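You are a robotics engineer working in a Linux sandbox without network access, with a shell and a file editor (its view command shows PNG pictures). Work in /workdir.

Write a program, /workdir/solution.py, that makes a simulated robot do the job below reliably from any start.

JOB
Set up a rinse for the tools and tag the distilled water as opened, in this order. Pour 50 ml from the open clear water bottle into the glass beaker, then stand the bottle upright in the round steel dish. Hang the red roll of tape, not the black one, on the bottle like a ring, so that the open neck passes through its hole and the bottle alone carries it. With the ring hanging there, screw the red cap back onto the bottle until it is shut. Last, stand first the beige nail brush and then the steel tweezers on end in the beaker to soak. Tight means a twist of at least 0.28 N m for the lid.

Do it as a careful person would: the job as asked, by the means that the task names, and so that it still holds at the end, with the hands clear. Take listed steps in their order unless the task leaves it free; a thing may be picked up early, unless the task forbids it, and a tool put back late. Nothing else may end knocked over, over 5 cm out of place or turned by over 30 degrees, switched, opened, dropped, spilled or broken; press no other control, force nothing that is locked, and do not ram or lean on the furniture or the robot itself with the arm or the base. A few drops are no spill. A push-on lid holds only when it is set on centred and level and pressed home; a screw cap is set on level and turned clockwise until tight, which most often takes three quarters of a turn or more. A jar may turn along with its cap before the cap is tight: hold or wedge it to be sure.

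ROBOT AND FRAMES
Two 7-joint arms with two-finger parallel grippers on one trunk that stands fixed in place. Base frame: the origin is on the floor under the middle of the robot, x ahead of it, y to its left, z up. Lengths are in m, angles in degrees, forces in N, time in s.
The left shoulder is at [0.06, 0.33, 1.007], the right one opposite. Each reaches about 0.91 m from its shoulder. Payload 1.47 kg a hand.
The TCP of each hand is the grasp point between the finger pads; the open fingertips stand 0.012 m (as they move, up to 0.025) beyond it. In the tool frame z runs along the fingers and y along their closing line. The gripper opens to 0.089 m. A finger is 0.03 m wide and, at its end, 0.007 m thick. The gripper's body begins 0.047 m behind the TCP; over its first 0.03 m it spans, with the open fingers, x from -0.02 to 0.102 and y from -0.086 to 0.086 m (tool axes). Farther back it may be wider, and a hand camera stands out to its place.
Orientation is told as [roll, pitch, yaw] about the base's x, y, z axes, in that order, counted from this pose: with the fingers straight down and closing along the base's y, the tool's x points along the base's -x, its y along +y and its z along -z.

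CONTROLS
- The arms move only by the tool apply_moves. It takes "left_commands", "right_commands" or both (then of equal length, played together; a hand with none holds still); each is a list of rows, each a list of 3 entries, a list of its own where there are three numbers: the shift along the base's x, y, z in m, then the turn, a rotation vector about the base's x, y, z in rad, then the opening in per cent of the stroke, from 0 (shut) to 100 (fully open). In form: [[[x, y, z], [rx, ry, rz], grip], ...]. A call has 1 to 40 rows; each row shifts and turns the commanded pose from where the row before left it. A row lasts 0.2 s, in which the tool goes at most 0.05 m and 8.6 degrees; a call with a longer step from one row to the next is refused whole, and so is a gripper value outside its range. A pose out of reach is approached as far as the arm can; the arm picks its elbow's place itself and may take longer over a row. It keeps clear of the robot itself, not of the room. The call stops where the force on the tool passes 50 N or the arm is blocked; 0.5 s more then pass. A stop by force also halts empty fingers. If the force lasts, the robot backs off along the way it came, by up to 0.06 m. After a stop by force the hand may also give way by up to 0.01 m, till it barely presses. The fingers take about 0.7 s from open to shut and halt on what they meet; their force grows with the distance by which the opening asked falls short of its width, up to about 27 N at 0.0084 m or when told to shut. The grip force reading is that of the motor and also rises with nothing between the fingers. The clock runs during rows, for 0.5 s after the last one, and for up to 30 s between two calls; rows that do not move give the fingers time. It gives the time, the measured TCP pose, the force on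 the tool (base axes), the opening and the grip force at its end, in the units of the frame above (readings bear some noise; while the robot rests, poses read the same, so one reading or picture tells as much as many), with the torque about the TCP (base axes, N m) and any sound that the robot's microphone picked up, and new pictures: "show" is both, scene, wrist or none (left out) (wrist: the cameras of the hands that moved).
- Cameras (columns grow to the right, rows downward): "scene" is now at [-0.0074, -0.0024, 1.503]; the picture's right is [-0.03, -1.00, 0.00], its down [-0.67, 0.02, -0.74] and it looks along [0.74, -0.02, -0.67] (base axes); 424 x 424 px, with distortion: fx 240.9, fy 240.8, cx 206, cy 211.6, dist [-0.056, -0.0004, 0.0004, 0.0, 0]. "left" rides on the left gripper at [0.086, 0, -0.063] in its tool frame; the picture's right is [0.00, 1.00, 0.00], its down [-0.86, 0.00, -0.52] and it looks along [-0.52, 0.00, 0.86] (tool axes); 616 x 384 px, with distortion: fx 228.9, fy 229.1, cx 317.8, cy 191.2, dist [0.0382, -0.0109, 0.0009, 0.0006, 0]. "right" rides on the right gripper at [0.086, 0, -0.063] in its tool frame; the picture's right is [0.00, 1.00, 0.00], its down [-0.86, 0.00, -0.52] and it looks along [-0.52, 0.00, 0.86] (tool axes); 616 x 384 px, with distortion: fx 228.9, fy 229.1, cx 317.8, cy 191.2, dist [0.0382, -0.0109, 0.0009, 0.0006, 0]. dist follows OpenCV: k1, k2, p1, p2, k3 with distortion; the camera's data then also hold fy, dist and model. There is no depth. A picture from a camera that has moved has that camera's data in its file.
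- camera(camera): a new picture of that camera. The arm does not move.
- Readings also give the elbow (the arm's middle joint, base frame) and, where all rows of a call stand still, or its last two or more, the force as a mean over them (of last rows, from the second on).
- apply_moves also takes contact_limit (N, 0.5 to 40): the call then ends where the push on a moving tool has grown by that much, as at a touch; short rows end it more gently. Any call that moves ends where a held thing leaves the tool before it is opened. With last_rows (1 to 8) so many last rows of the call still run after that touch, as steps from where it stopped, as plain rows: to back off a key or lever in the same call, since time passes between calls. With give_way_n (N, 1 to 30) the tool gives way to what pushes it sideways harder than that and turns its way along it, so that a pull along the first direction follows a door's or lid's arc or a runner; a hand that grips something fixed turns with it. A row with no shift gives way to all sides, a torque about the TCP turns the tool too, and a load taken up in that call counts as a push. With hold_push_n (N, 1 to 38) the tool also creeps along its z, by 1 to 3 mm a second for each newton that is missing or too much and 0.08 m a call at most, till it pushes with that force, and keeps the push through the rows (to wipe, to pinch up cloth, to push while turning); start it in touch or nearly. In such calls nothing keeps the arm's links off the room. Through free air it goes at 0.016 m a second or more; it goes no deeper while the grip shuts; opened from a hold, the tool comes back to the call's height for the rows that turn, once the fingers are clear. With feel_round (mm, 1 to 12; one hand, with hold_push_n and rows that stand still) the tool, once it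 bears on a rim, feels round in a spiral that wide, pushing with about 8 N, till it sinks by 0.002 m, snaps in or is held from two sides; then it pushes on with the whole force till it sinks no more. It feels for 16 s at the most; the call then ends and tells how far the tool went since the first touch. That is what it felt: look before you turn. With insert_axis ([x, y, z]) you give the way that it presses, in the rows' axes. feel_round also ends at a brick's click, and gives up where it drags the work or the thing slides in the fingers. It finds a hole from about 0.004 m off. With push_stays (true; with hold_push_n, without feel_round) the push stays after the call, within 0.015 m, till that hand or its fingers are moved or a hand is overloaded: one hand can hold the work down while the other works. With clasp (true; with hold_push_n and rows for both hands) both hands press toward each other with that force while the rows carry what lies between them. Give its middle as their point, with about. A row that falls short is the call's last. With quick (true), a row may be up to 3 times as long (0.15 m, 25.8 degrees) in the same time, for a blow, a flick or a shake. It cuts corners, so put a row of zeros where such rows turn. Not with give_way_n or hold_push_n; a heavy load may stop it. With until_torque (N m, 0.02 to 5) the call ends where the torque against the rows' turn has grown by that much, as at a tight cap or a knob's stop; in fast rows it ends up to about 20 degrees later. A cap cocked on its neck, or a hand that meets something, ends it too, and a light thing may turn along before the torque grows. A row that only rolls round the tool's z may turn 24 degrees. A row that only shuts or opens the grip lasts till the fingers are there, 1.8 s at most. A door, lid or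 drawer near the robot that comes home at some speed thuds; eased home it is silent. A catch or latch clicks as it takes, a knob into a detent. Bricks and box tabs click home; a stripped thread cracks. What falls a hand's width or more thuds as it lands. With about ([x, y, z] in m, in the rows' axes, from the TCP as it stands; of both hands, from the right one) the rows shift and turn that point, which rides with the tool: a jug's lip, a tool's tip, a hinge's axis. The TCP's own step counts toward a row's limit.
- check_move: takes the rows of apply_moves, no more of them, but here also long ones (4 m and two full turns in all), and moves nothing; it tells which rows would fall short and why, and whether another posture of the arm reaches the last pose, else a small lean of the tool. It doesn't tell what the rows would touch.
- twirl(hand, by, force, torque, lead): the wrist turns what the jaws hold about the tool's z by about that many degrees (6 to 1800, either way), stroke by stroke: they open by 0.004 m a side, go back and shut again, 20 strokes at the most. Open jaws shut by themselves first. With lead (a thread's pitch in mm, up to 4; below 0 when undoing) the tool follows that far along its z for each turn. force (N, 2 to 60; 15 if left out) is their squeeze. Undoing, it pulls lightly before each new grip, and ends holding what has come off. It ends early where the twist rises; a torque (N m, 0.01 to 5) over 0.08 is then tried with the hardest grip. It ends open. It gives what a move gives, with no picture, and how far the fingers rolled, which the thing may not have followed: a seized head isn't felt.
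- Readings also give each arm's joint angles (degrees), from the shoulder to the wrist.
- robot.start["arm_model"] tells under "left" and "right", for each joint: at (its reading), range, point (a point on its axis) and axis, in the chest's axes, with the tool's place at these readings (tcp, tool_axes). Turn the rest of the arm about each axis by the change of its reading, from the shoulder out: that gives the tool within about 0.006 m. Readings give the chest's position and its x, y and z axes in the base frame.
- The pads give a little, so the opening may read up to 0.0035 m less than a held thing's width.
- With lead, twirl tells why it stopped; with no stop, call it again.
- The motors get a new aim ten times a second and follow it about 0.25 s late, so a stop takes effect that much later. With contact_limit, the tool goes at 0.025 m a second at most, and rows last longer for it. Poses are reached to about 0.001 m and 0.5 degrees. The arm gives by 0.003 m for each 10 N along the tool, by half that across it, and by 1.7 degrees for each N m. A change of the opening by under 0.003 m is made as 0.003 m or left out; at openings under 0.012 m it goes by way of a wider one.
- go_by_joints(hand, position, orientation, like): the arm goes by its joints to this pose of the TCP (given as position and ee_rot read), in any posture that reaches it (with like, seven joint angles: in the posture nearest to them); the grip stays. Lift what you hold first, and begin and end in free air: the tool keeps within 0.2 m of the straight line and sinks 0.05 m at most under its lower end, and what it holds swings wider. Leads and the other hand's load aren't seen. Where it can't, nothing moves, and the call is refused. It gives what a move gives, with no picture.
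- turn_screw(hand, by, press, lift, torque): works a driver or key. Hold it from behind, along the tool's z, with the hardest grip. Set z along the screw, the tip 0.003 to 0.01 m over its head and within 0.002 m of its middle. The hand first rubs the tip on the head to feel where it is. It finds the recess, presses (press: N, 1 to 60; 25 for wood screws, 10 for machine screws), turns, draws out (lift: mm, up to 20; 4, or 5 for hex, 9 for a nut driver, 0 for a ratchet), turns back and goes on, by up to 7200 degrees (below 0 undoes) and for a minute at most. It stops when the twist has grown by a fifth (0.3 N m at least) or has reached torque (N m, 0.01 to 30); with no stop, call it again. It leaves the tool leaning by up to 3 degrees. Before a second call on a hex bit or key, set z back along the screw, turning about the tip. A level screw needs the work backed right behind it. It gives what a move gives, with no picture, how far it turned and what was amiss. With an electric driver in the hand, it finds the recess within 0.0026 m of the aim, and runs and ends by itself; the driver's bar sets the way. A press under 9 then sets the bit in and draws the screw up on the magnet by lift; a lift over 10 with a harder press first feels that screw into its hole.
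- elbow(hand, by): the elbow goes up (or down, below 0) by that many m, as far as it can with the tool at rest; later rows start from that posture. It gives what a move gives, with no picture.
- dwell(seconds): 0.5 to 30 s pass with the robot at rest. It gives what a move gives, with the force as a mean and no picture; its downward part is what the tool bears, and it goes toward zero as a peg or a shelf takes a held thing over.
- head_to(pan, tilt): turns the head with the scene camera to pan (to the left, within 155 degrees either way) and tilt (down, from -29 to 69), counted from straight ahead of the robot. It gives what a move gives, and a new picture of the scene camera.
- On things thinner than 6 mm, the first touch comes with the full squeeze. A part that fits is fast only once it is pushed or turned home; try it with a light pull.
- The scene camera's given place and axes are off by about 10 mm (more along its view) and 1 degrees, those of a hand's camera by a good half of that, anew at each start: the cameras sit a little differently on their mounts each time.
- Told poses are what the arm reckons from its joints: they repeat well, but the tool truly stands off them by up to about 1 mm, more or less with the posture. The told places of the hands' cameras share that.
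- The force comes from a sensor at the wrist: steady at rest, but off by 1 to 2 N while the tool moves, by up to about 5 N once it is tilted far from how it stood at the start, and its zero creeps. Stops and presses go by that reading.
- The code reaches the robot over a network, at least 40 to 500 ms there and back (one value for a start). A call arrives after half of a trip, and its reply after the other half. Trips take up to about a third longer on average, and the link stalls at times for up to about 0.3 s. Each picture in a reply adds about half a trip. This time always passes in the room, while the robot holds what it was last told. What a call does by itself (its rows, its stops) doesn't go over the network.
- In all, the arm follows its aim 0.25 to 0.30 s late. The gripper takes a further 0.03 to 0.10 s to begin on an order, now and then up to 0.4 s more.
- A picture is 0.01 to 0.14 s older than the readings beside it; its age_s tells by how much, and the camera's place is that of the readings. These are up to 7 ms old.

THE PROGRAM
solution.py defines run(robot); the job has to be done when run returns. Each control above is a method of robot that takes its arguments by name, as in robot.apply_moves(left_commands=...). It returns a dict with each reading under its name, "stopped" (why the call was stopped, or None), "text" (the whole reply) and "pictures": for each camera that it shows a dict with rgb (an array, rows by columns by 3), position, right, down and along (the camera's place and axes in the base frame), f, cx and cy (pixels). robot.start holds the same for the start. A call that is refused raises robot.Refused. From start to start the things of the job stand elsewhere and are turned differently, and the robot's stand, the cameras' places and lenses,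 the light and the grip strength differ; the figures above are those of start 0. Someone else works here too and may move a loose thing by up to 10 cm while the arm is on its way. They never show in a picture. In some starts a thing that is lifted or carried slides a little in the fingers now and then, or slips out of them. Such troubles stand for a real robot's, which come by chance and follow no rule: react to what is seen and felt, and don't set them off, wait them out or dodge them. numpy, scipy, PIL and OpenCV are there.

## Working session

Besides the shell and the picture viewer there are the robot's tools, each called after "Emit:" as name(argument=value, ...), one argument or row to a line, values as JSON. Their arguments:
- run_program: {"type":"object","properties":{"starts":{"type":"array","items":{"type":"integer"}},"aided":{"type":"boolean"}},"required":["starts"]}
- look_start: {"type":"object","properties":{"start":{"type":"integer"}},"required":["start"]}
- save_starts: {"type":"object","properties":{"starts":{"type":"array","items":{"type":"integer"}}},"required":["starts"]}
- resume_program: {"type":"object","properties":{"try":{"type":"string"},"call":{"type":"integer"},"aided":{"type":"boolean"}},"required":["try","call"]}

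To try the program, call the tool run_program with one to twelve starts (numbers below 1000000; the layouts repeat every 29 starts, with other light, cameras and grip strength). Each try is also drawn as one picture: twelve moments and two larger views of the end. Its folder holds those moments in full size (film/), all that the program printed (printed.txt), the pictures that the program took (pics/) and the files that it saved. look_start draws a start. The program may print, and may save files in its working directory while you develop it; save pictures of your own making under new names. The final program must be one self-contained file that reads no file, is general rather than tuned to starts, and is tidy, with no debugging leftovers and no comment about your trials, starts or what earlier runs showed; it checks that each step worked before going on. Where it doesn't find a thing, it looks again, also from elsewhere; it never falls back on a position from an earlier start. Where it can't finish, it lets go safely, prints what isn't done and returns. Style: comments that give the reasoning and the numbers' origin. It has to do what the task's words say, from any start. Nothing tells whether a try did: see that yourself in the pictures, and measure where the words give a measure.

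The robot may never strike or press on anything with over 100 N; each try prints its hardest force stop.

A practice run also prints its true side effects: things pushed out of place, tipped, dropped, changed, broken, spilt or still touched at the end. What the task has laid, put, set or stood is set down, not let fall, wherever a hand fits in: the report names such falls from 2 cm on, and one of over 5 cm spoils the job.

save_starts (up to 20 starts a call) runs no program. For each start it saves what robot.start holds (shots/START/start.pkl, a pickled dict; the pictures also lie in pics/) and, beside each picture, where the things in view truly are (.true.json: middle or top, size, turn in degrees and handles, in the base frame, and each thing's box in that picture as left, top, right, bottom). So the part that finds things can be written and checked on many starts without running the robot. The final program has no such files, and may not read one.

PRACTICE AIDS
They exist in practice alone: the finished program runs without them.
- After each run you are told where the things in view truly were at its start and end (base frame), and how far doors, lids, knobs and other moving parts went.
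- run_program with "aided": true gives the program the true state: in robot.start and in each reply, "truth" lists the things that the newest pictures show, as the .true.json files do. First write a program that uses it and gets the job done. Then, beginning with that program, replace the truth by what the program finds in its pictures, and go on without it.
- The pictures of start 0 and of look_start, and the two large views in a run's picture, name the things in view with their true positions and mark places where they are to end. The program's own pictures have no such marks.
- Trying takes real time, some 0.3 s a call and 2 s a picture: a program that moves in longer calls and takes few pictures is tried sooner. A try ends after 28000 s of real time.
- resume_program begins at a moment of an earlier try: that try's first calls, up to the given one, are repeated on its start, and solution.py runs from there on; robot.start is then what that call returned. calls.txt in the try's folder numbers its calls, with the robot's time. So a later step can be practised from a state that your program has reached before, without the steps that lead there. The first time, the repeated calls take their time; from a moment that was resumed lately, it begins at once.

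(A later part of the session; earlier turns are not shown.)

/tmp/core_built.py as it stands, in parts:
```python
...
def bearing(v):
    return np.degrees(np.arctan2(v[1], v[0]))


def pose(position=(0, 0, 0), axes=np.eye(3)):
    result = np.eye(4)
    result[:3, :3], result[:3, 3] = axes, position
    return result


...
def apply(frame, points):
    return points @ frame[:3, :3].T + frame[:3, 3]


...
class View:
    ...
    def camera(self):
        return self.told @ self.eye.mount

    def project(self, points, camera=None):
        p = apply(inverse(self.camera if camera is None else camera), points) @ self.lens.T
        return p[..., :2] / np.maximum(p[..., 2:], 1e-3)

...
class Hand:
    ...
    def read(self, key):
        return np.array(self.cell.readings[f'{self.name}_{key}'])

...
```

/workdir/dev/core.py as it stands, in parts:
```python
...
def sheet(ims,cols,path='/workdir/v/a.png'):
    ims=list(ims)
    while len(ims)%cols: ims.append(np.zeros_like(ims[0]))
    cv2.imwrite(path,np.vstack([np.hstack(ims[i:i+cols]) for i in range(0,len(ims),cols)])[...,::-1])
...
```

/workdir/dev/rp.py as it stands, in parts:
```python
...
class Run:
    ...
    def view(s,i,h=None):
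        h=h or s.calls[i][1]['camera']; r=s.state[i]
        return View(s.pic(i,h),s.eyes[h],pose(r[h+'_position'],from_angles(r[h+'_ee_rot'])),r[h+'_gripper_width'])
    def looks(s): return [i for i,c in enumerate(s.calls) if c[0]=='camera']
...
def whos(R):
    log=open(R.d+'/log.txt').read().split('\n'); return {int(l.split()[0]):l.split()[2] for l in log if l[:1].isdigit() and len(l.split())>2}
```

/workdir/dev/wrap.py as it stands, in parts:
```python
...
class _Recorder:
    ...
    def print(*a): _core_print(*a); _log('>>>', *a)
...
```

```bash
cd /workdir && cat build.sh && ./build.sh && wc -l solution.py src/* && ls runs | tail -20 && cat dev/e_gauge.py
```

```text
#!/bin/sh
# ./build.sh dev -> with the logging wrapper; ./build.sh -> the final program
cd /workdir; cat src/*.py > solution.py
[ "$1" = dev ] && cat dev/wrap.py >> solution.py
python3 -c "import ast;ast.parse(open('/workdir/solution.py').read())"; wc -l solution.py
2208 solution.py
  2208 solution.py
   141 src/a_base.py
   280 src/b_camera.py
   383 src/c_find.py
   353 src/d_arm.py
   556 src/e_hand.py
   495 src/f_job.py
  4416 total
020_start252
020_start253
020_start254
020_start257
021_start258
021_start259
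021_start260
021_start261
022_start1
022_start2
022_start3
022_start4
023_start10
023_start11
023_start3
023_start5
023_start6
023_start7
023_start8
023_start9

# ---- experiment: pictures of the water's level from the pouring hand
_let_run = Job.let_run
_streams = []
_Stream = Stream
def Stream(*a): _streams.append(_Stream(*a)); return _streams[-1]
def _gauge(self, azimuth, rest):
    h = self.right
    h.move(self.spout(azimuth, 80), self.spout(azimuth, 70), step=0.02, degrees=3)
    h.move(shifted(self.spout(azimuth, 70), 0.04 * heading(azimuth + 90) - 0.095 * heading(azimuth)), step=0.015)
    h.look()
    h.move(self.spout(azimuth, 70), self.spout(azimuth, 80), self.spout(azimuth, rest), step=0.015, degrees=3)
def _let_run2(self, azimuth, rest, onset):
    global AMOUNT
    h = self.right
    print('GAUGE', self.places[BEAKER][:3, 3].round(5).tolist())
    _gauge(self, azimuth, rest)
    AMOUNT = 42
    _let_run(self, azimuth, rest, onset)
    _gauge(self, azimuth, rest); print('EST', round(self.poured, 1))
    s = _streams[-1]; eq = np.average(s.onset + s.out / s.per_degree, weights=s.weights)
    for head in (12, 20, 8, 16):
        h.move(self.spout(azimuth, eq + head / 27), degrees=3); a, t = lean(h.thing), self.readings['t']
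        h.move(self.spout(azimuth, rest), degrees=3); print('DIP', round(eq, 2), head, round(a, 2), round(self.readings['t'] - t, 2))
        _gauge(self, azimuth, rest); eq += head / 4 / 27
    raise SystemExit
Job.let_run = _let_run2
_r = _core_run
def _core_run(robot):
    try: _r(robot)
    except SystemExit: pass
```

```bash
cd /workdir && sed -n 1,330p src/f_job.py
```

```text
# ------------------------------------------------------------------------------------- pouring

AMOUNT = 50.0                # ml
EMPTY_BOTTLE = 0.5           # N; with it, the model below has 2.25 N begin to run at 92 degrees


def first_drop(weight):
    """The tilt at which a bottle of this weight begins to run: where its water reaches the lip."""
    heights, step = np.linspace(0.003, BOTTLE_H, 120, retstep=True)
    radii = np.interp(heights, [SHOULDER_H, NECK_H], [BOTTLE_R - 0.001, MOUTH_R - 0.003])
    tilts = np.arange(110, 30, -0.5)
    level = radii[-1] - (BOTTLE_H - heights) / np.tan(np.radians(tilts))[:, None]
    level = np.clip(level / radii, -1, 1)
    kept = (radii ** 2 * (np.arccos(level) - level * np.sqrt(1 - level ** 2))).sum(1) * step * 1e6
    return np.interp((weight - EMPTY_BOTTLE) / ML, kept, tilts)


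def likelihood(error, spread):
    """Near to a normal density, but with tails that a stray reading cannot empty."""
    return (1 + (error / spread) ** 2 / 6) ** -3.5


class Stream:
    """How much has run out: many guesses at how the bottle runs, weighed against the scale.

    As weighed on this bottle, each degree beyond the first drop lets out 27 ml in the end, and
    what is still to come falls off with a time constant of 4.5 s.
    """

    def __init__(self, onset, time):
        chance = np.random.default_rng(0)
        off, (a, b, c) = chance.uniform(-3, 3, 40000), chance.normal(size=(3, 40000))
        self.onset, self.weights = onset + off, likelihood(off, 0.5)
        self.per_degree, self.fade = 27 * np.exp(0.15 * a), 4.5 * np.exp(0.2 * b)
        self.zero = 1.2 * c      # ml; the error in the weight of the full bottle
        self.out, self.tilt, self.time = np.zeros(len(off)), 0.0, time
        self.force_zeros = []    # what each reading since the last move makes of the force's zero

    def after(self, seconds):
        to_come = np.maximum(self.per_degree * (self.tilt - self.onset) - self.out, 0)
        return self.out + to_come * (1 - np.exp(-seconds / self.fade))

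    def amount(self, seconds_ahead=0.0):
        return np.average(self.after(seconds_ahead), weights=self.weights)

    def tilt_for(self, amount):
        """The tilt that lets out less than this in the end, in five cases out of six."""
        tilts = self.onset + amount / self.per_degree
        order = np.argsort(tilts)
        return np.interp(self.weights.sum() / 6, np.cumsum(self.weights[order]), tilts[order])

    def tilted(self, tilt, time):
        self.out, self.time = self.after(time - self.time), time
        self.tilt, self.force_zeros = tilt, []

    def weighed(self, by_torque, by_force, time):
        """Take in the two readings of the loss, in ml."""
        self.out, self.time = self.after(time - self.time), time
        self.weights *= likelihood(by_torque - self.out - self.zero, 4)
        if self.force_zeros:
            self.weights *= likelihood(by_force - self.out - np.mean(self.force_zeros[-6:], 0), 2)
        self.force_zeros.append(by_force - self.out)
        self.weights /= self.weights.sum()


# ------------------------------------------------------------------------------------- the job

HOLD_H = 0.11                    # where the bottle is held for its cap, clear of the other hand
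RING_H = 0.202                   # the tape's underside, once it rests on the bottle's shoulder
CAP_SET_H = 0.227                # the cap's rim, once it is set on the thread


class Job(Cell):
    """The steps. Each can be begun again after a Trouble, and then does what is still missing."""

    def __init__(self, robot):
        super().__init__(robot)
        self.poured = 0.0
        self.tare = 0.0          # what the right hand weighs when it is empty
        self.brush = None        # how it stands, in the beaker's axes
        self.gap = None          # from the beaker's axis to the room beside the brush

    def dish_poses(self, azimuth):
        """With the bottle over the dish, where its foot clears the beaker too, and down in it."""
        hand, dish = self.right, self.where(DISH)
        down = pose(dish[:3, 3] + DISH_FLOOR * UP, hand.upright(2, azimuth))
        return hand.carrying(at_height(down, BENCH + BEAKER_H + 0.02)), hand.carrying(down)

    def within_reach(self, dish):
        """The nearest place in which the right hand can stand the bottle and the left one cap it.

        The distances from the shoulders are 2.5 cm less than the arms' models allow for that.
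        """
        for hand, reach in ((self.right, 0.875), (self.left, 0.62)):
            out = (dish[:3, 3] - hand.arm.points[0]) * [1, 1, 0]
            dish = shifted(dish, -unit(out) * max(np.linalg.norm(out) - reach, 0))
        return dish

    def draw_dish_near(self):
        """If the dish is out of reach, the left hand hooks its shut fingers in and draws it back."""
        hand, dish = self.left, self.where(DISH)
        pull = difference(dish, self.within_reach(dish))[0]
        if np.linalg.norm(pull) < 0.018:
            return
        with suppress(NoWay):
            self.park(self.right)
        options = []
        for yaw, pitch in product(range(0, 360, 30), (0, 20, -20)):
            tips = pose(dish[:3, 3] + (DISH_FLOOR + 0.012) * UP, from_angles([0, pitch, yaw]))
            tool = shifted(backed(tips, tip_reach(0)), 0.025 * unit(pull))
            end = shifted(tool, pull + 0.027 * unit(pull))       # they meet the wall 0.052 from its middle
            options.append(Option([Leg(backed(tool, 0.09), 0)] + [
                Leg(p, 0, near=(DISH,)) for p in (tool, end, shifted(end, 0.08 * UP - 0.02 * unit(pull)))],
                abs(pitch) / 50))
        over, down, end, out = (leg.tool for leg in self.go(hand, options, 'to the dish').legs)
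        self.confirm(DISH, hand.look())
        hand.way_out = [over]
        if hand.touch(down, step=0.005) > 0.004:
            raise Trouble('the fingers met something on their way into the dish')
        hand.way_out = [out]
        hand.move(end, step=0.008)
        self.places[DISH] = shifted(dish, pull)

    def take_bottle(self):
        hand = self.right
        if hand.holds is BOTTLE:
            return
        bottle, dish = self.where(BOTTLE), self.within_reach(self.where(DISH))

        def then(tool):
            # The posture cannot be changed later, so it has to allow the pour and the dish too.
            lifted = shifted(tool, 0.13 * UP)
            over = pose([*dish[:2, 3], lifted[2, 3]],
                        axes_from(heading(bearing(dish[:3, 3] - hand.arm.points[0]) + 5), UP))
            return [Leg(p, 0.07, near=(BOTTLE,))
                    for p in (lifted, lifted @ pose(axes=turn(UP, 105)), lifted, over)]

        self.reach_for(hand, BOTTLE, side_grasps(GRASP_H, bearing(bottle[:3, 3] - hand.arm.points[0])),
                       then)
        self.tare = hand.weight(4)
        self.lift(hand, BOTTLE)

    def spout(self, azimuth, tilt, aside=False):
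        """The tool's pose that holds the bottle at this tilt, with its lip over the beaker.

        The heights keep the bottle's side 2 cm from the rim. Aside, the camera sees all of the
        rim, and the hand is higher than the beaker.
        """
        hand, along, right = self.right, heading(azimuth), heading(azimuth - 90)
        roll = turn(along, tilt)
        height = np.interp(tilt, [0, 45, 70, 80, 90], [0.27, 0.19, 0.06, 0.035, 0.022])
        lip = self.where(BEAKER)[:3, 3] + (BEAKER_H + height) * UP - 0.005 * right
        if aside:
            lip += 0.03 * right - 0.08 * along + np.interp(tilt, [45, 70], [0, 0.065]) * UP
        return hand.carrying(pose(lip - roll @ (BOTTLE_H * UP + MOUTH_R * right),
                                  roll @ hand.upright(2, azimuth)))

    def pour(self):
        hand = self.right
        if self.poured >= AMOUNT - 3:
            return
        self.take_bottle()
        onset = first_drop(hand.weight(4) - self.tare)
        self.where(BEAKER)
        self.park(self.left)
        rest = onset - 3 - 0.15 * abs(onset - 92)       # the model is surest near 92 degrees
        steep = min(70, rest - 10)

        def lead_in(azimuth):
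            return [self.spout(azimuth, tilt, True) for tilt in (0, steep * 0.65, steep)]

        options = [Option([hand.leg(tool) for tool in lead_in(azimuth)]
                          + [hand.leg(self.spout(azimuth, tilt), (BEAKER,)) for tilt in (steep, onset + 6)],
                          abs(azimuth - 15) / 100, azimuth) for azimuth in range(-30, 81, 10)]
        azimuth = self.go(hand, options, 'to the beaker').note
        hand.way_out = lead_in(azimuth)[::-1]
        hand.move(*lead_in(azimuth)[1:], step=0.03, degrees=6)
        self.confirm(BEAKER, hand.look(), trust=0.4)
        hand.way_out.insert(0, self.spout(azimuth, steep))
        hand.move(*(self.spout(azimuth, tilt) for tilt in (steep, (steep + rest) / 2, rest)),
                  step=0.02, degrees=3)
        self.confirm(BEAKER, hand.look(), trust=0)
        hand.move(self.spout(azimuth, rest))
        self.let_run(azimuth, rest, onset)
        print(f'poured {self.poured:.0f} ml')
        hand.back_out()

    def let_run(self, azimuth, rest, onset):
        """Tilt on in small steps, and back to `rest` as the amount is reached; then weigh again."""
        hand, before = self.right, self.poured
        full = hand.weight(12)
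        self.confirm(BEAKER, hand.look(), trust=0)
        stream = Stream(onset, self.readings['t'])

        def tilt_to(tilt):
            hand.move(self.spout(azimuth, tilt), degrees=3)
            stream.tilted(lean(hand.thing), self.readings['t'] - 0.3)    # a call ends with a rest

        def weigh():
            stream.weighed(*(full - hand.weigh()) / ML, self.readings['t'])
            self.poured = before + stream.amount()

        deadline = self.readings['t'] + 120
        while self.poured < AMOUNT - 3:
            # Aiming up to 35 ml ahead, and 7 ml beyond in the end, gives a stream of 10 and at last
            # 2 ml a second. It runs on for 0.9 s after the order to stop; a reading takes 1 s.
            while before + stream.amount(0.9 + 0.5) < AMOUNT:
                if self.readings['t'] > deadline:
                    raise Trouble('no more water comes out of the bottle')
                tilt = stream.tilt_for(min(AMOUNT - before + 7, stream.amount() + 35))
                readings = len(stream.force_zeros)               # taken at this tilt
                if stream.tilt < rest + 1 or (readings >= 4 and tilt > stream.tilt + 0.15) or readings >= 12:
                    tilt_to(max(tilt, stream.tilt + 0.15))
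                else:
                    weigh()
            tilt_to(rest)
            for _ in range(8):
                weigh()

    def stand_bottle(self):
        if BOTTLE not in self.delivered:
            self.set_in_dish()

        def seen(view):
            views = [self.clear_view(v) for v in (view, self.left.look())]
            place = track(BOTTLE, views, self.places[BOTTLE])
            if place is not None:
                self.places[BOTTLE] = place
            return place is not None

        self.verify(BOTTLE, self.right, shifted(self.where(BOTTLE), SHOULDER_H * UP), seen,
                    'the bottle is not standing in the dish')
        if apart(self.places[BOTTLE], self.places[DISH]) > DISH_FLOOR_R - BOTTLE_R:
            self.delivered.discard(BOTTLE)
            raise Trouble('the bottle is not standing on the flat of the dish')

    def set_in_dish(self):
        """The bottle hides the dish from its own hand, so the other hand's camera guides it."""
        hand = self.right
        self.take_bottle()
        self.draw_dish_near()
        self.park(self.left)
        options = [Option([hand.leg(over), hand.leg(down, (DISH,)),
                           Leg(backed(down, 0.13), STROKE, near=(DISH,))], abs(azimuth - 42) / 100, azimuth)
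                   for azimuth in range(0, 91, 10) for over, down in [self.dish_poses(azimuth)]]
        azimuth = self.go(hand, options, 'to the dish').note
        self.confirm(DISH, self.watch(self.left, self.places[DISH][:3, 3] + DISH_H * UP))
        hand.look()
        over, down = self.dish_poses(azimuth)
        hand.way_out = [over]
        hand.move(shifted(down, (DISH_H - DISH_FLOOR + 0.012) * UP), step=0.025)
        self.confirm(DISH, self.left.look())
        hand.look()
        short = hand.touch(shifted(self.dish_poses(azimuth)[1], -0.012 * UP), step=0.004)
        if not 0.002 < short < 0.022:
            raise Trouble('the bottle did not meet the floor of the dish')
        self.places[BOTTLE] = pose([*hand.thing[:2, 3], BENCH + DISH_FLOOR])
        self.deliver(hand, STROKE, backed(hand.tool, 0.13))

    def deliver(self, hand, opening, *way_out):
        self.delivered.add(hand.holds)
        hand.way_out = list(way_out)
        hand.release(opening)
        hand.back_out()

    def on_neck(self, azimuth, height, back=0.0):
        """The left tool's pose with its load on the bottle's axis; `back` is away from the camera."""
        hand, bottle = self.left, self.places[BOTTLE]
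        return hand.carrying(pose(bottle[:3, 3] + height * UP - back * heading(azimuth),
                                  hand.upright(0, azimuth)))

    def bring_to_neck(self, lowest, roll=0):
        """Bring the left hand's load over the neck, with the camera looking straight down on it."""
        hand, options = self.left, []
        for azimuth in range(0, 360, 15):
            over = self.on_neck(azimuth, BOTTLE_H + 0.025)
            legs = [hand.leg(self.on_neck(azimuth, BOTTLE_H + 0.04, 0.05))]
            legs += [hand.leg(over @ pose(axes=turn(UP, a)), (BOTTLE,)) for a in (-roll, roll, 0)]
            options.append(Option(legs + [hand.leg(self.on_neck(azimuth, lowest), (BOTTLE,))], 0, azimuth))
        return self.go(hand, options, 'to the neck').note

    def lower_on_neck(self, azimuth, seat):
        """Lower the load over the neck until it rests. Returns how far above its seat that is."""
        hand = self.left
        hand.move(self.on_neck(azimuth, BOTTLE_H + 0.009), step=0.02)
        hand.way_out = [shifted(hand.tool, 0.03 * UP)]
        hand.look()
        hand.move(self.on_neck(azimuth, BOTTLE_H + 0.004))
        return hand.touch(self.on_neck(azimuth, seat - 0.008)) - 0.008

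    def hang_tape(self):
        hand = self.left
        if TAPE not in self.delivered:
            self.where(BOTTLE)
            self.take(hand, TAPE, top_grasps(TAPE, 0.005))
            azimuth = self.bring_to_neck(RING_H)
            self.confirm(BOTTLE, hand.look())
            if abs(self.lower_on_neck(azimuth, RING_H)) > 0.007:
                raise Trouble('the tape did not come down on the shoulder of the bottle')
            self.deliver(hand, STROKE, self.on_neck(azimuth, BOTTLE_H + 0.025),
                         self.on_neck(azimuth, BOTTLE_H + 0.04, 0.05))
        self.verify(TAPE, hand, shifted(self.places[BOTTLE], RING_H * UP), self.see_ring,
                    'the tape is not hanging on the bottle')

    def see_ring(self, view):
        """Whether the tape hangs on the bottle. It centres itself, so it marks the neck too."""
        before = self.places[BOTTLE]
        ring = track(TAPE, [self.clear_view(view)], shifted(before, RING_H * UP))
        if ring is not None:
            self.places[BOTTLE] = shifted(ring, -RING_H * UP)
            if apart(ring, before) > MOVED:
                raise Trouble('the bottle had been moved')
        return ring is not None

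    def screw_cap(self):
        hand, helper = self.left, self.right
        if CAP in self.delivered:
            return
        self.take(hand, CAP, top_grasps(CAP, 0.009))
        azimuth = self.bring_to_neck(CAP_SET_H, roll=60)
        if not self.see_ring(hand.look()):
            raise Trouble('the ring is no longer to be seen on the bottle')
        self.hold_bottle()
        self.see_ring(hand.look())                # the fingers draw the bottle to their middle
        if self.lower_on_neck(azimuth, CAP_SET_H) > 0.008:
            hand.play(rows_through([hand.tool] * 3, 0), hold_push_n=5, feel_round=4)
        if abs(hand.thing[2, 3] - self.places[BOTTLE][2, 3] - CAP_SET_H) > 0.007:
            raise Trouble('the cap did not come down on the thread')
        self.tighten()
```

```bash
cd /workdir && sed -n 330,500p src/f_job.py; cat t86.py 2>/dev/null || cat dev/t86.py; cat dev/rp.py
```

```text
        self.tighten()
        self.deliver(hand, GRIPS[CAP].opening, *hand.way_out)
        helper.release(STROKE)
        helper.back_out()

    def tighten(self):
        """Turn the cap until it resists with 0.4 N m, safely above the 0.28 that count as tight.

        That takes about three quarters of a turn. A cap that is cocked on its thread resists much
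        sooner, and is taken off again.
        """
        hand, turned = self.left, dict(hand='left', force=25)
        reply = hand.command('twirl', by=900, torque=0.4, lead=3, **turned)
        if 'torque' not in (reply['stopped'] or '') or abs(reply['fingers rolled']) < 180:
            hand.command('twirl', by=-540, torque=0.6, lead=-3, **turned)
            raise Trouble('the cap did not screw down tight')

    def hold_bottle(self):
        hand = self.right
        options = [Option([Leg(backed(tool, 0.13, 0.03), STROKE),
                           Leg(tool, STROKE, near=(BOTTLE,))], cost, grasp)
                   for cost, grasp in side_grasps(HOLD_H, 42) for tool in [self.places[BOTTLE] @ grasp]]
        grasp = self.go(hand, options, 'to the bottle').note
        hand.way_out = [backed(self.places[BOTTLE] @ grasp, 0.11), hand.tool]
        self.see_ring(self.left.look())
        hand.move(backed(self.places[BOTTLE] @ grasp, 0.07), step=0.03)
        if hand.touch(self.places[BOTTLE] @ grasp, force=3, step=0.005) > 0.004:
            raise Trouble('the fingers met something on their way to the bottle')
        hand.seize(BOTTLE)

    def on_end(self, size, azimuth, offset, height):
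        """The right tool's pose with its load upended, the free end this far over the beaker's floor."""
        hand = self.right
        free = -np.sign(inverse(hand.grasp)[0, 3])
        axes = axes_from(heading(azimuth), -free * UP)
        end = self.places[BEAKER][:3, 3] + offset + (BEAKER_FLOOR + height) * UP
        return hand.carrying(pose(end - axes @ [free * size[0] / 2, 0, size[2] / 2], axes))

    def soak(self, kind, size, grasps, offset, play):
        """Stand a tool in the beaker, `offset(azimuth)` from its axis. Returns the tool's pose."""
        hand, over = self.right, BEAKER_H + 0.015
        self.take(hand, kind, grasps)
        self.where(BEAKER)
        self.park(self.left)
        options = []
        for azimuth in range(0, 360, 20):
            above, inside = (self.on_end(size, azimuth, offset(azimuth), h) for h in (over, 0.01))
            # A camera below the fingers sees all of the rim from a little way back and up; one
            # above them has to look past them.
            shifts = ([0.06 * heading(azimuth) + 0.05 * UP] if above[2, 0] < 0 else
                      [0.09 * heading(azimuth) + side * 0.12 * above[:3, 1] for side in (1, -1)])
            options += [Option([hand.leg(shifted(above, shift)), hand.leg(above), hand.leg(inside, (BEAKER,)),
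                                Leg(backed(inside, 0.06, 0.06), hand.width + play, near=(BEAKER,))], 0, azimuth)
                        for shift in shifts]
        azimuth = self.go(hand, options, 'to the beaker').note
        self.confirm(BEAKER, hand.look(), trust=0.5)
        hand.move(self.on_end(size, azimuth, offset(azimuth), over), step=0.025)
        hand.way_out = [hand.tool]
        hand.look()
        # The brush is hardly longer than the beaker is deep, so a finger meets the rim while its
        # end is still 1 to 2 cm over the floor. The tweezers reach the floor.
        height = hand.touch(self.on_end(size, azimuth, offset(azimuth), -0.008), step=0.004) - 0.008
        if not -0.007 < height < 0.024:
            raise Trouble(f'the {kind.name} did not come down to the floor of the beaker')
        standing = shifted(hand.thing, -height * UP)
        self.let_go_in_beaker(play)
        return standing

    def let_go_in_beaker(self, play):
        """Open the fingers by `play`. Where they reach into the beaker, they first rise for room."""
        hand, opening = self.right, self.right.width + play
        fingers = placed(hand.tool, finger_spheres(hand.width))
        inside = BENCH + BEAKER_H - (fingers[:, 2] - fingers[:, 3]).min()
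        for rise in (0.001 + 0.3 * max(inside, 0), 0.008, 0.008):
            hand.move(shifted(hand.tool, rise * UP))
            hand.move(opening=opening)
            if hand.width > opening - 0.0015:
                break
            hand.move(opening=0)                  # wedged in the rim, they would lift the beaker
        self.deliver(hand, opening, backed(hand.tool, 0.04, 0.01), backed(hand.tool, 0.06, 0.06))

    def soak_brush(self):
        if NAIL_BRUSH not in self.delivered:
            if not self.right.holds:
                self.where(NAIL_BRUSH)
            ways = [(0.7, 72, -1, 0.024), (0.9, 82, -1, 0.022), (1.1, 92, -1, 0.021)]
            if self.guise(NAIL_BRUSH) is not BRUSH_ON_BACK:    # there, only steep fingers reach its wood
                ways += [(0, 50, 1, 0.027), (0.2, 42, 1, 0.027), (0.2, 60, 1, 0.026)]
            grasps = [(cost, end_grasp(NAIL_BRUSH, BRUSH[0], end, tilt, camera, depth, 0.003))
                      for end in (1, -1) for cost, tilt, camera, depth in ways]
            # Its bristles go near the wall, which leaves room behind its flat back.
            standing = self.soak(NAIL_BRUSH, BRUSH, grasps, lambda azimuth: -0.004 * heading(azimuth), 0.0055)
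            self.brush = inverse(self.places[BEAKER]) @ standing
        self.verify(NAIL_BRUSH, self.right, shifted(self.where(BEAKER), BEAKER_H * UP), self.see_brush,
                    'the nail brush is not standing in the beaker', from_here=False)

    def see_brush(self, view):
        """Whether the brush stands in the beaker. Also finds the widest room beside it."""
        beaker = self.confirm(BEAKER, view)
        place, support = fit(self.guise(NAIL_BRUSH), [view], beaker @ self.brush,
                             np.array([0.001, 0.006, 0.006, 0.2, 0.08, 0.08]), slack=0.012)
        if support > 0.4:
            spots = circle(0.022)
            lines = apply(inverse(place) @ beaker, spots[:, None] + np.outer([0.005, BEAKER_H], UP))
            outside = np.maximum(abs(lines - BRUSH[2] / 2 * UP) - BRUSH / 2, 0)
            self.gap = spots[np.argmax(np.linalg.norm(outside, axis=2).min(1))]
        return support > 0.4

    def soak_tweezers(self):
        if STEEL_TWEEZERS not in self.delivered:
            # They lie only 9 mm high, so the fingertips go right down to the bench.
            grasps = [(cost, end_grasp(STEEL_TWEEZERS, TWEEZERS[0], -1, tilt, camera, 0.021, 0.0005))
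                      for cost, tilt, camera in ((0, 90, -1), (0.4, 80, -1), (0.6, 100, -1), (1, 70, -1),
                                                 (1.5, 60, 1))]
            self.soak(STEEL_TWEEZERS, TWEEZERS, grasps, lambda azimuth: self.gap, 0.018)
        # They were felt on the beaker's floor, but hardly show there; on the bench they would.
        view = self.watch(self.right, self.where(BEAKER)[:3, 3] + BEAKER_H * UP, (0.2, 0.26), 10)
        beaker = self.confirm(BEAKER, view)
        fallen = find(STEEL_TWEEZERS, [view], beaker[:2, 3] + [[-0.16], [0.16]])
        if fallen is not None and apart(fallen, beaker) > 0.06:
            self.delivered.discard(STEEL_TWEEZERS)
            self.places[STEEL_TWEEZERS] = fallen
            raise Trouble('the tweezers have fallen beside the beaker')

    def clear_hands(self):
        for hand in self.hands:
            self.park(hand)

    def recover(self, regrasp):
        """Bring both hands back into free air. The left goes first, as it works above the right."""
        for hand in self.hands:
            if not hand.holds and hand.opening == 0:
                hand.release(min(hand.width + 0.02, STROKE))
            hand.back_out()
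        for hand in self.hands:
            if hand.holds and regrasp:
                self.put_down(hand)


def persist(job, name, step):
    """Try a step up to seven times. After every third failure, what is held is taken anew."""
    for failures in range(7):
        try:
            if failures:
                job.recover(regrasp=failures % 3 == 0)
            step()
            return True
        except Trouble as trouble:
            print(f'{name}: {trouble}')
    return False


def run(robot):
    job = Job(robot)
    steps = [('look the bench over', job.survey),
             ('pour 50 ml into the beaker', job.pour),
             ('stand the bottle in the dish', job.stand_bottle),
             ('hang the red tape on the bottle', job.hang_tape),
             ('screw the cap on', job.screw_cap),
             ('stand the nail brush in the beaker', job.soak_brush),
             ('stand the tweezers in the beaker', job.soak_tweezers)]
    while steps and persist(job, *steps[0]):
        steps.pop(0)
    persist(job, 'let go', lambda: job.recover(regrasp=True))
    persist(job, 'take the hands away', job.clear_hands)
    print('not done: ' + '; '.join(name for name, _ in steps) if steps else 'done')
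from rp import *
import re
ims=[]
for n in (1,2,3,4):
    R=Run(f'022_start{n}'); W=whos(R); L=[i for i in R.looks() if '_gauge' in W[i]][::2]
    txt=open(R.d+'/printed.txt').read(); b=pose(eval(re.search(r'GAUGE (.*)',txt).group(1))); est=[0]+[float(x) for x in re.findall(r'EST (.*)',txt)]
    t=R.truth(0,BEAKER) or R.truth(L[0],BEAKER); print(t, b[:3,3])
    for i,e in zip(L,est):
        v=R.view(i); az=bearing(b[:3,3]-v.camera[:3,3]); zs=np.arange(50,-10,-.2)
        a=np.radians(az+np.linspace(70,-70,190)); P=np.stack([np.cos(a)*.033+0*zs[:,None],np.sin(a)*.033+0*zs[:,None],zs[:,None]/1000+0*a],-1)
        im=cv2.remap(v.rgb,v.project(apply(b,P)).astype(np.float32),None,cv2.INTER_CUBIC).astype(float); im=np.clip((im-np.median(im[:50],(0,1)))*2+160,0,255).astype(np.uint8)
        for z in range(-10,55,5):
            r=int((zs[0]-z)*5); cv2.line(im,(0,r),(12,r),(255,0,0)); cv2.putText(im,str(z),(14,r+4),0,.35,(255,0,0))
        cv2.putText(im,f'{e:.0f}',(80,290),0,.6,(255,255,0)); ims.append(im)
sheet(ims,8)
from core import *
class Run:
    def __init__(s,d):
        s.d=d=d if d.startswith('/') else '/workdir/runs/'+d; s.calls=pickle.load(open(d+'/calls.pkl','rb')); s.eyes={h:Eye() for h in HANDS}; s.state=[]; cur={}
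        for n,a,r in s.calls:
            if isinstance(r,dict): cur={**cur,**r}
            s.state.append(cur)
        try: cal=pickle.load(open(d+'/cal.pkl','rb'))
        except FileNotFoundError:
            V=[s.view(i,h) for i in range(5) for h in HANDS]; calibrate(V); learn_wood(V); cal={h:(e.mount,e.wood) for h,e in s.eyes.items()}; pickle.dump(cal,open(d+'/cal.pkl','wb'))
        for h in HANDS: s.eyes[h].mount,s.eyes[h].wood=cal[h]
    def file(s,i,h):
        idx=[j for j,c in enumerate(s.calls) if isinstance(c[2],dict) and h in (c[2].get('pictures') or {})]
        F=sorted(glob.glob(f'{s.d}/pics/*_{h}.png')); assert len(F)==len(idx),(len(F),len(idx)); return F[idx.index(i)]
    def pic(s,i,h): return dict(s.calls[i][2]['pictures'][h],rgb=cv2.imread(s.file(i,h))[...,::-1].copy())
    def view(s,i,h=None):
        h=h or s.calls[i][1]['camera']; r=s.state[i]
        return View(s.pic(i,h),s.eyes[h],pose(r[h+'_position'],from_angles(r[h+'_ee_rot'])),r[h+'_gripper_width'])
    def looks(s): return [i for i,c in enumerate(s.calls) if c[0]=='camera']
    def truth(s,i,k):
        tt=[t for t in tr(s.calls[i][2]) if t['name']==NAMES[k] and not(k is TAPE and t['yaw']==-90.0)]
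        return tt[0] if tt else None
    def place(s,i,k):
        t=s.truth(i,k)
        if t is None: return None
        if k in (BEAKER,DISH): return pose([*t['top'][:2],BENCH])
        return pose(np.array(t['centre'])-[0,0,t['size'][2]/2],turn(UP,t['yaw']*k.long))
def whos(R):
    log=open(R.d+'/log.txt').read().split('\n'); return {int(l.split()[0]):l.split()[2] for l in log if l[:1].isdigit() and len(l.split())>2}
```

```bash
cd /workdir && sed -n 1,150p src/b_camera.py
```

```text
# ------------------------------------------------------------------------------------- cameras

class Eye:
    """What is learnt about one hand camera: how it really sits, and how it shows the bench."""

    def __init__(self):
        self.mount = np.eye(4)
        self.wood = np.ones(3, np.float32)


class View:
    """One undistorted picture of a hand camera, with the tool's pose when it was taken."""

    def __init__(self, picture, eye, tool, width):
        self.eye, self.tool, self.width = eye, tool, width
        self.lens = np.array([[picture['f'], 0, picture['cx']],
                              [0, picture['fy'], picture['cy']], [0, 0, 1.0]])
        self.told = pose(picture['position'],
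                         np.column_stack([picture[k] for k in ('right', 'down', 'along')]))
        self.size = picture['rgb'].shape[1::-1]
        maps = cv2.initUndistortRectifyMap(self.lens, np.array(picture['dist'], float), None,
                                           self.lens, self.size, cv2.CV_32FC1)
        self.rgb = cv2.remap(picture['rgb'], *maps, cv2.INTER_CUBIC, None, cv2.BORDER_REPLICATE)
        self.covered = cv2.remap(np.ones(self.size[::-1], np.float32), *maps, cv2.INTER_LINEAR)

    @property
    def camera(self):
        return self.told @ self.eye.mount

    def project(self, points, camera=None):
        p = apply(inverse(self.camera if camera is None else camera), points) @ self.lens.T
        return p[..., :2] / np.maximum(p[..., 2:], 1e-3)

    def rays(self, pixels):
        """Directions in the camera's own axes."""
        return np.c_[pixels, np.ones(len(pixels))] @ np.linalg.inv(self.lens).T

    def without(self, bodies):
        """This view, less what the bodies cover. Each is the hull of spheres (x, y, z, radius)."""
        ball = np.vstack([np.roll(circle(1.08, count=12), k, 1) for k in range(3)])
        other = copy.copy(self)
        other.clear = self.clear.copy()
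        for spheres in bodies:
            points = (spheres[:, None, :3] + (spheres[:, None, 3:] + 0.003) * ball).reshape(-1, 3)
            points = points[apply(inverse(self.camera), points)[:, 2] > 0.01]
            if len(points):
                cv2.fillConvexPoly(other.clear, cv2.convexHull(self.project(points).astype(np.int32)), 0)
        return other

    @cached_property
    def clear(self):
        """1 where the picture shows the room, 0 on the hand's own fingers."""
        mask = self.covered.copy()
        tip, inner = tip_reach(self.width), self.width / 2
        plate = [[x, y, z] for x in (-0.016, 0.016) for y in (inner - 0.001, inner + 0.014)
                 for z in (tip - 0.002, tip - 0.05)]
        link = [[x, y, z] for x in (-0.012, 0.016)
                for y, z in ((inner - 0.004, tip - 0.045), (inner + 0.016, tip - 0.04),
                             (0.06 + 0.6 * inner, tip - 0.075), (inner - 0.004, tip - 0.07))]
        for part in (plate, link):
            for side in (1, -1):
                pixels = self.project(apply(self.tool, np.array(part) * [1, side, 1]))
                cv2.fillConvexPoly(mask, cv2.convexHull(pixels.astype(np.int32)), 0)
        return mask

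    # Colours are divided by that of the bench, which cancels the camera's cast: bare wood then
    # has equal channels in light and in shadow.
    @cached_property
    def colour(self):
        return cv2.GaussianBlur(self.rgb.astype(np.float32), (0, 0), 0.7) / self.eye.wood

    @cached_property
    def grey(self):
        return self.colour.mean(2)

    @cached_property
    def redness(self):
        r, g = self.colour[..., 0], self.colour[..., 1]
        return (r - g) / (r + g + 0.1)

    @cached_property
    def yellowness(self):
        g, b = self.colour[..., 1], self.colour[..., 2]
        return (g - b) / (g + b + 0.1)

    @cached_property
    def red_level(self):
        """Unlike the ratio above this is linear, so a blurred edge stays in its place."""
        return self.colour[..., 0] - self.colour[..., 1]

    @cached_property
    def warm_level(self):
        return self.colour[..., 0] - self.colour[..., 2]

    @cached_property
    def shade(self):
        """Lower than the wood's both where steel is dark and where it glints, white as it is."""
        return self.colour[..., 0] + self.warm_level

    @cached_property
    def thin_dark(self):
        """By what share a line of up to 9 px is darker than its surroundings."""
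        around = cv2.morphologyEx(self.grey, cv2.MORPH_CLOSE,
                                  cv2.getStructuringElement(cv2.MORPH_ELLIPSE, (9, 9)))
        return (around - self.grey) / (around + 0.05)


def sample(image, pixels):
    pixels = pixels.astype(np.float32).reshape(len(pixels), -1, 2)
    return cv2.remap(image, pixels, None, cv2.INTER_LINEAR)


def edge_offsets(image, pixels, normals, reach, scale=None):
    """How far along each normal the image falls most steeply (in px), and by how much."""
    steps = np.arange(-reach - 1.5, reach + 1.6, 0.5)
    profile = sample(image, pixels[:, None] + steps[:, None] * normals[:, None])
    fall = profile[:, :-4] - profile[:, 4:]
    return peak_offsets(fall, steps[2:-2], reach)


def line_offsets(image, pixels, normals, reach, scale):
    """How far along each normal a dark line of 2 mm lies (in px), and by what share it is darker."""
    steps = np.arange(-reach - 0.5, reach + 0.6, 0.5)
    half = 0.001 * scale[:, None]

    def profile(aside):
        return sample(image, pixels[:, None] + (steps + aside)[..., None] * normals[:, None])

    middle = (profile(-0.6 * half) + profile(0 * half) + profile(0.6 * half)) / 3
    beside = np.array([profile(side * (1.3 * half + 2.5)) for side in (1, -1)])
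    darker = (beside.min(0) + beside.mean(0) - 2 * middle) / (beside.sum(0) + 0.1)
    # The lens spreads a line over some 3 px, so a thinner one looks paler than it is.
    return peak_offsets(darker * np.clip(1.5 / half, 1, 2.5), steps, reach)


def peak_offsets(response, steps, reach):
    """The best local peak of each row, nearer ones preferred, to a fraction of a step."""
    before, middle, after = response[:, :-2], response[:, 1:-1], response[:, 2:]
    peaks = np.where((middle >= before) & (middle > after), middle, 0)
    best = np.argmax(peaks * (1 - 0.5 * (steps[1:-1] / reach) ** 2), 1)
    rows = np.arange(len(best))
    a, b, c = before[rows, best], middle[rows, best], after[rows, best]
    fraction = np.clip(0.5 * (a - c) / np.minimum(a - 2 * b + c, -1e-9), -0.5, 0.5)
    return steps[1:-1][best] + fraction * (steps[1] - steps[0]), peaks[rows, best]


def gauss_newton(residuals, x, spread):
    """One least-squares step. Both the residuals and x / spread count as unit normal errors."""
    r = residuals(x)
```

```bash
cd /workdir/dev && export OMP_NUM_THREADS=1 OPENBLAS_NUM_THREADS=1 && cat core.py | head -50 && cat > t87.py <<'E'
from rp import *
import re,sys
ims=[]
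for n in map(int,sys.argv[1:]):
    R=Run(f'023_start{n}'); W=whos(R); L=[i for i in R.looks() if '_gauge' in W[i]]
    txt=open(R.d+'/printed.txt').read(); b=pose(eval(re.search(r'GAUGE (.*)',txt).group(1))); est=[0]+[float(x) for x in re.findall(r'EST (.*)',txt)]+[0]*4
    print(n,re.findall(r'DIP (.*)',txt))
    for i,e in zip(L,est):
        v=R.view(i); az=bearing(b[:3,3]-v.camera[:3,3]); zs=np.arange(40,-10,-.2)
        a=np.radians(az+np.linspace(70,-70,190)); P=np.stack([np.cos(a)*.033+0*zs[:,None],np.sin(a)*.033+0*zs[:,None],zs[:,None]/1000+0*a],-1)
        im=cv2.remap(v.rgb,v.project(apply(b,P)).astype(np.float32),None,cv2.INTER_CUBIC).astype(float); im=np.clip((im-np.median(im[:50],(0,1)))*2+160,0,255).astype(np.uint8)
        for z in range(-10,45,5):
            r=int((zs[0]-z)*5); cv2.line(im,(0,r),(12,r),(255,0,0)); cv2.putText(im,str(z),(14,r+4),0,.35,(255,0,0))
        cv2.putText(im,f'{e:.0f}',(80,240),0,.6,(255,255,0)); ims.append(im)
sheet(ims,6)
E
python3 t87.py 5 6 7 8
```

```text
import glob,os,sys,pickle,time,json
_src=''.join(open(f).read() for f in sorted(glob.glob('/workdir/src/*.py')))
open('/tmp/core_built.py','w').write(_src)
sys.path.insert(0,'/tmp')
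from core_built import *
import core_built as C
np.set_printoptions(precision=2,suppress=True,linewidth=180)
def tr(rep):
    t=rep['truth']
    return t['things'] if isinstance(t,dict) else t
def mkviews(L,eyes=None):
    eyes=eyes or {h:Eye() for h in HANDS}
    return [View(r['pictures'][h],eyes[h],pose(r[h+'_position'],from_angles(r[h+'_ee_rot'])),r[h+'_gripper_width']) for r in L for h in HANDS],eyes
def survey_views(f):
    L=pickle.load(open(f,'rb')); V,eyes=mkviews(L); cal=pickle.load(open('/workdir/dev/cal2.pkl','rb'))
    key=[k for k in cal if k.split('/')[-2]==f.split('/')[-2]][0]
    for h in HANDS: eyes[h].mount,eyes[h].wood=cal[key][h]
    return L,V
NAMES={BOTTLE:'distilled water bottle',BEAKER:'beaker',DISH:'parts dish',TAPE:'insulating tape',CAP:'lid',NAIL_BRUSH:'nail brush',STEEL_TWEEZERS:'tweezers'}
def overlay(v,kind,p,size=260,pad=1.5,label=''):
    B=np.vstack([apply(p,o.body) for o in kind.outlines])
    uv=np.clip(v.project(B[apply(inverse(v.camera),B)[:,2]>0.015]),0,v.size)
    if not len(uv) or np.ptp(uv,axis=0).max()<3: return np.zeros((size,size,3),np.uint8)
    c=(uv.min(0)+uv.max(0))/2; r=np.ptp(uv,axis=0).max()/2*pad; s=size/(2*r)
    M=np.array([[s,0,size/2-s*c[0]],[0,s,size/2-s*c[1]]]); im=cv2.warpAffine(v.rgb,M,(size,size),flags=cv2.INTER_CUBIC)
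    for o in kind.outlines:
        for q in np.clip(silhouette(v,apply(p,o.body))[1],-999,1999): cv2.circle(im,tuple(((q@M[:,:2].T+M[:,2])*16).astype(int)),12,(0,255,0),-1,cv2.LINE_AA,4)
    cv2.putText(im,label,(2,12),0,0.4,(255,255,0)); return im
def sheet(ims,cols,path='/workdir/v/a.png'):
    ims=list(ims)
    while len(ims)%cols: ims.append(np.zeros_like(ims[0]))
    cv2.imwrite(path,np.vstack([np.hstack(ims[i:i+cols]) for i in range(0,len(ims),cols)])[...,::-1])
def true_pose(T,k,near=None):
    tt=[t for t in T if t['name']==NAMES[k] and (k is not TAPE or t['size'][0]>0.058)]
    if not tt: return None
    t=tt[0]; return pose([*t.get('centre',t.get('top'))[:2],BENCH],turn(UP,t['yaw']))
5 ['93.18 12 93.92 1.2', '93.29 20 94.02 1.2', '93.47 8 94.02 1.2', '93.55 16 94.12 1.2']
6 ['93.32 12 93.81 1.2', '93.43 20 94.11 1.2', '93.62 8 94.01 1.2', '93.69 16 94.41 1.2']
7 ['93.15 12 93.9 1.4', '93.26 20 94.1 1.4', '93.44 8 93.8 1.5', '93.52 16 94.3 1.4']
8 ['93.05 12 93.1 1.5', '93.17 20 94.12 1.5', '93.35 8 93.7 1.4', '93.43 16 94.2 1.4']
```

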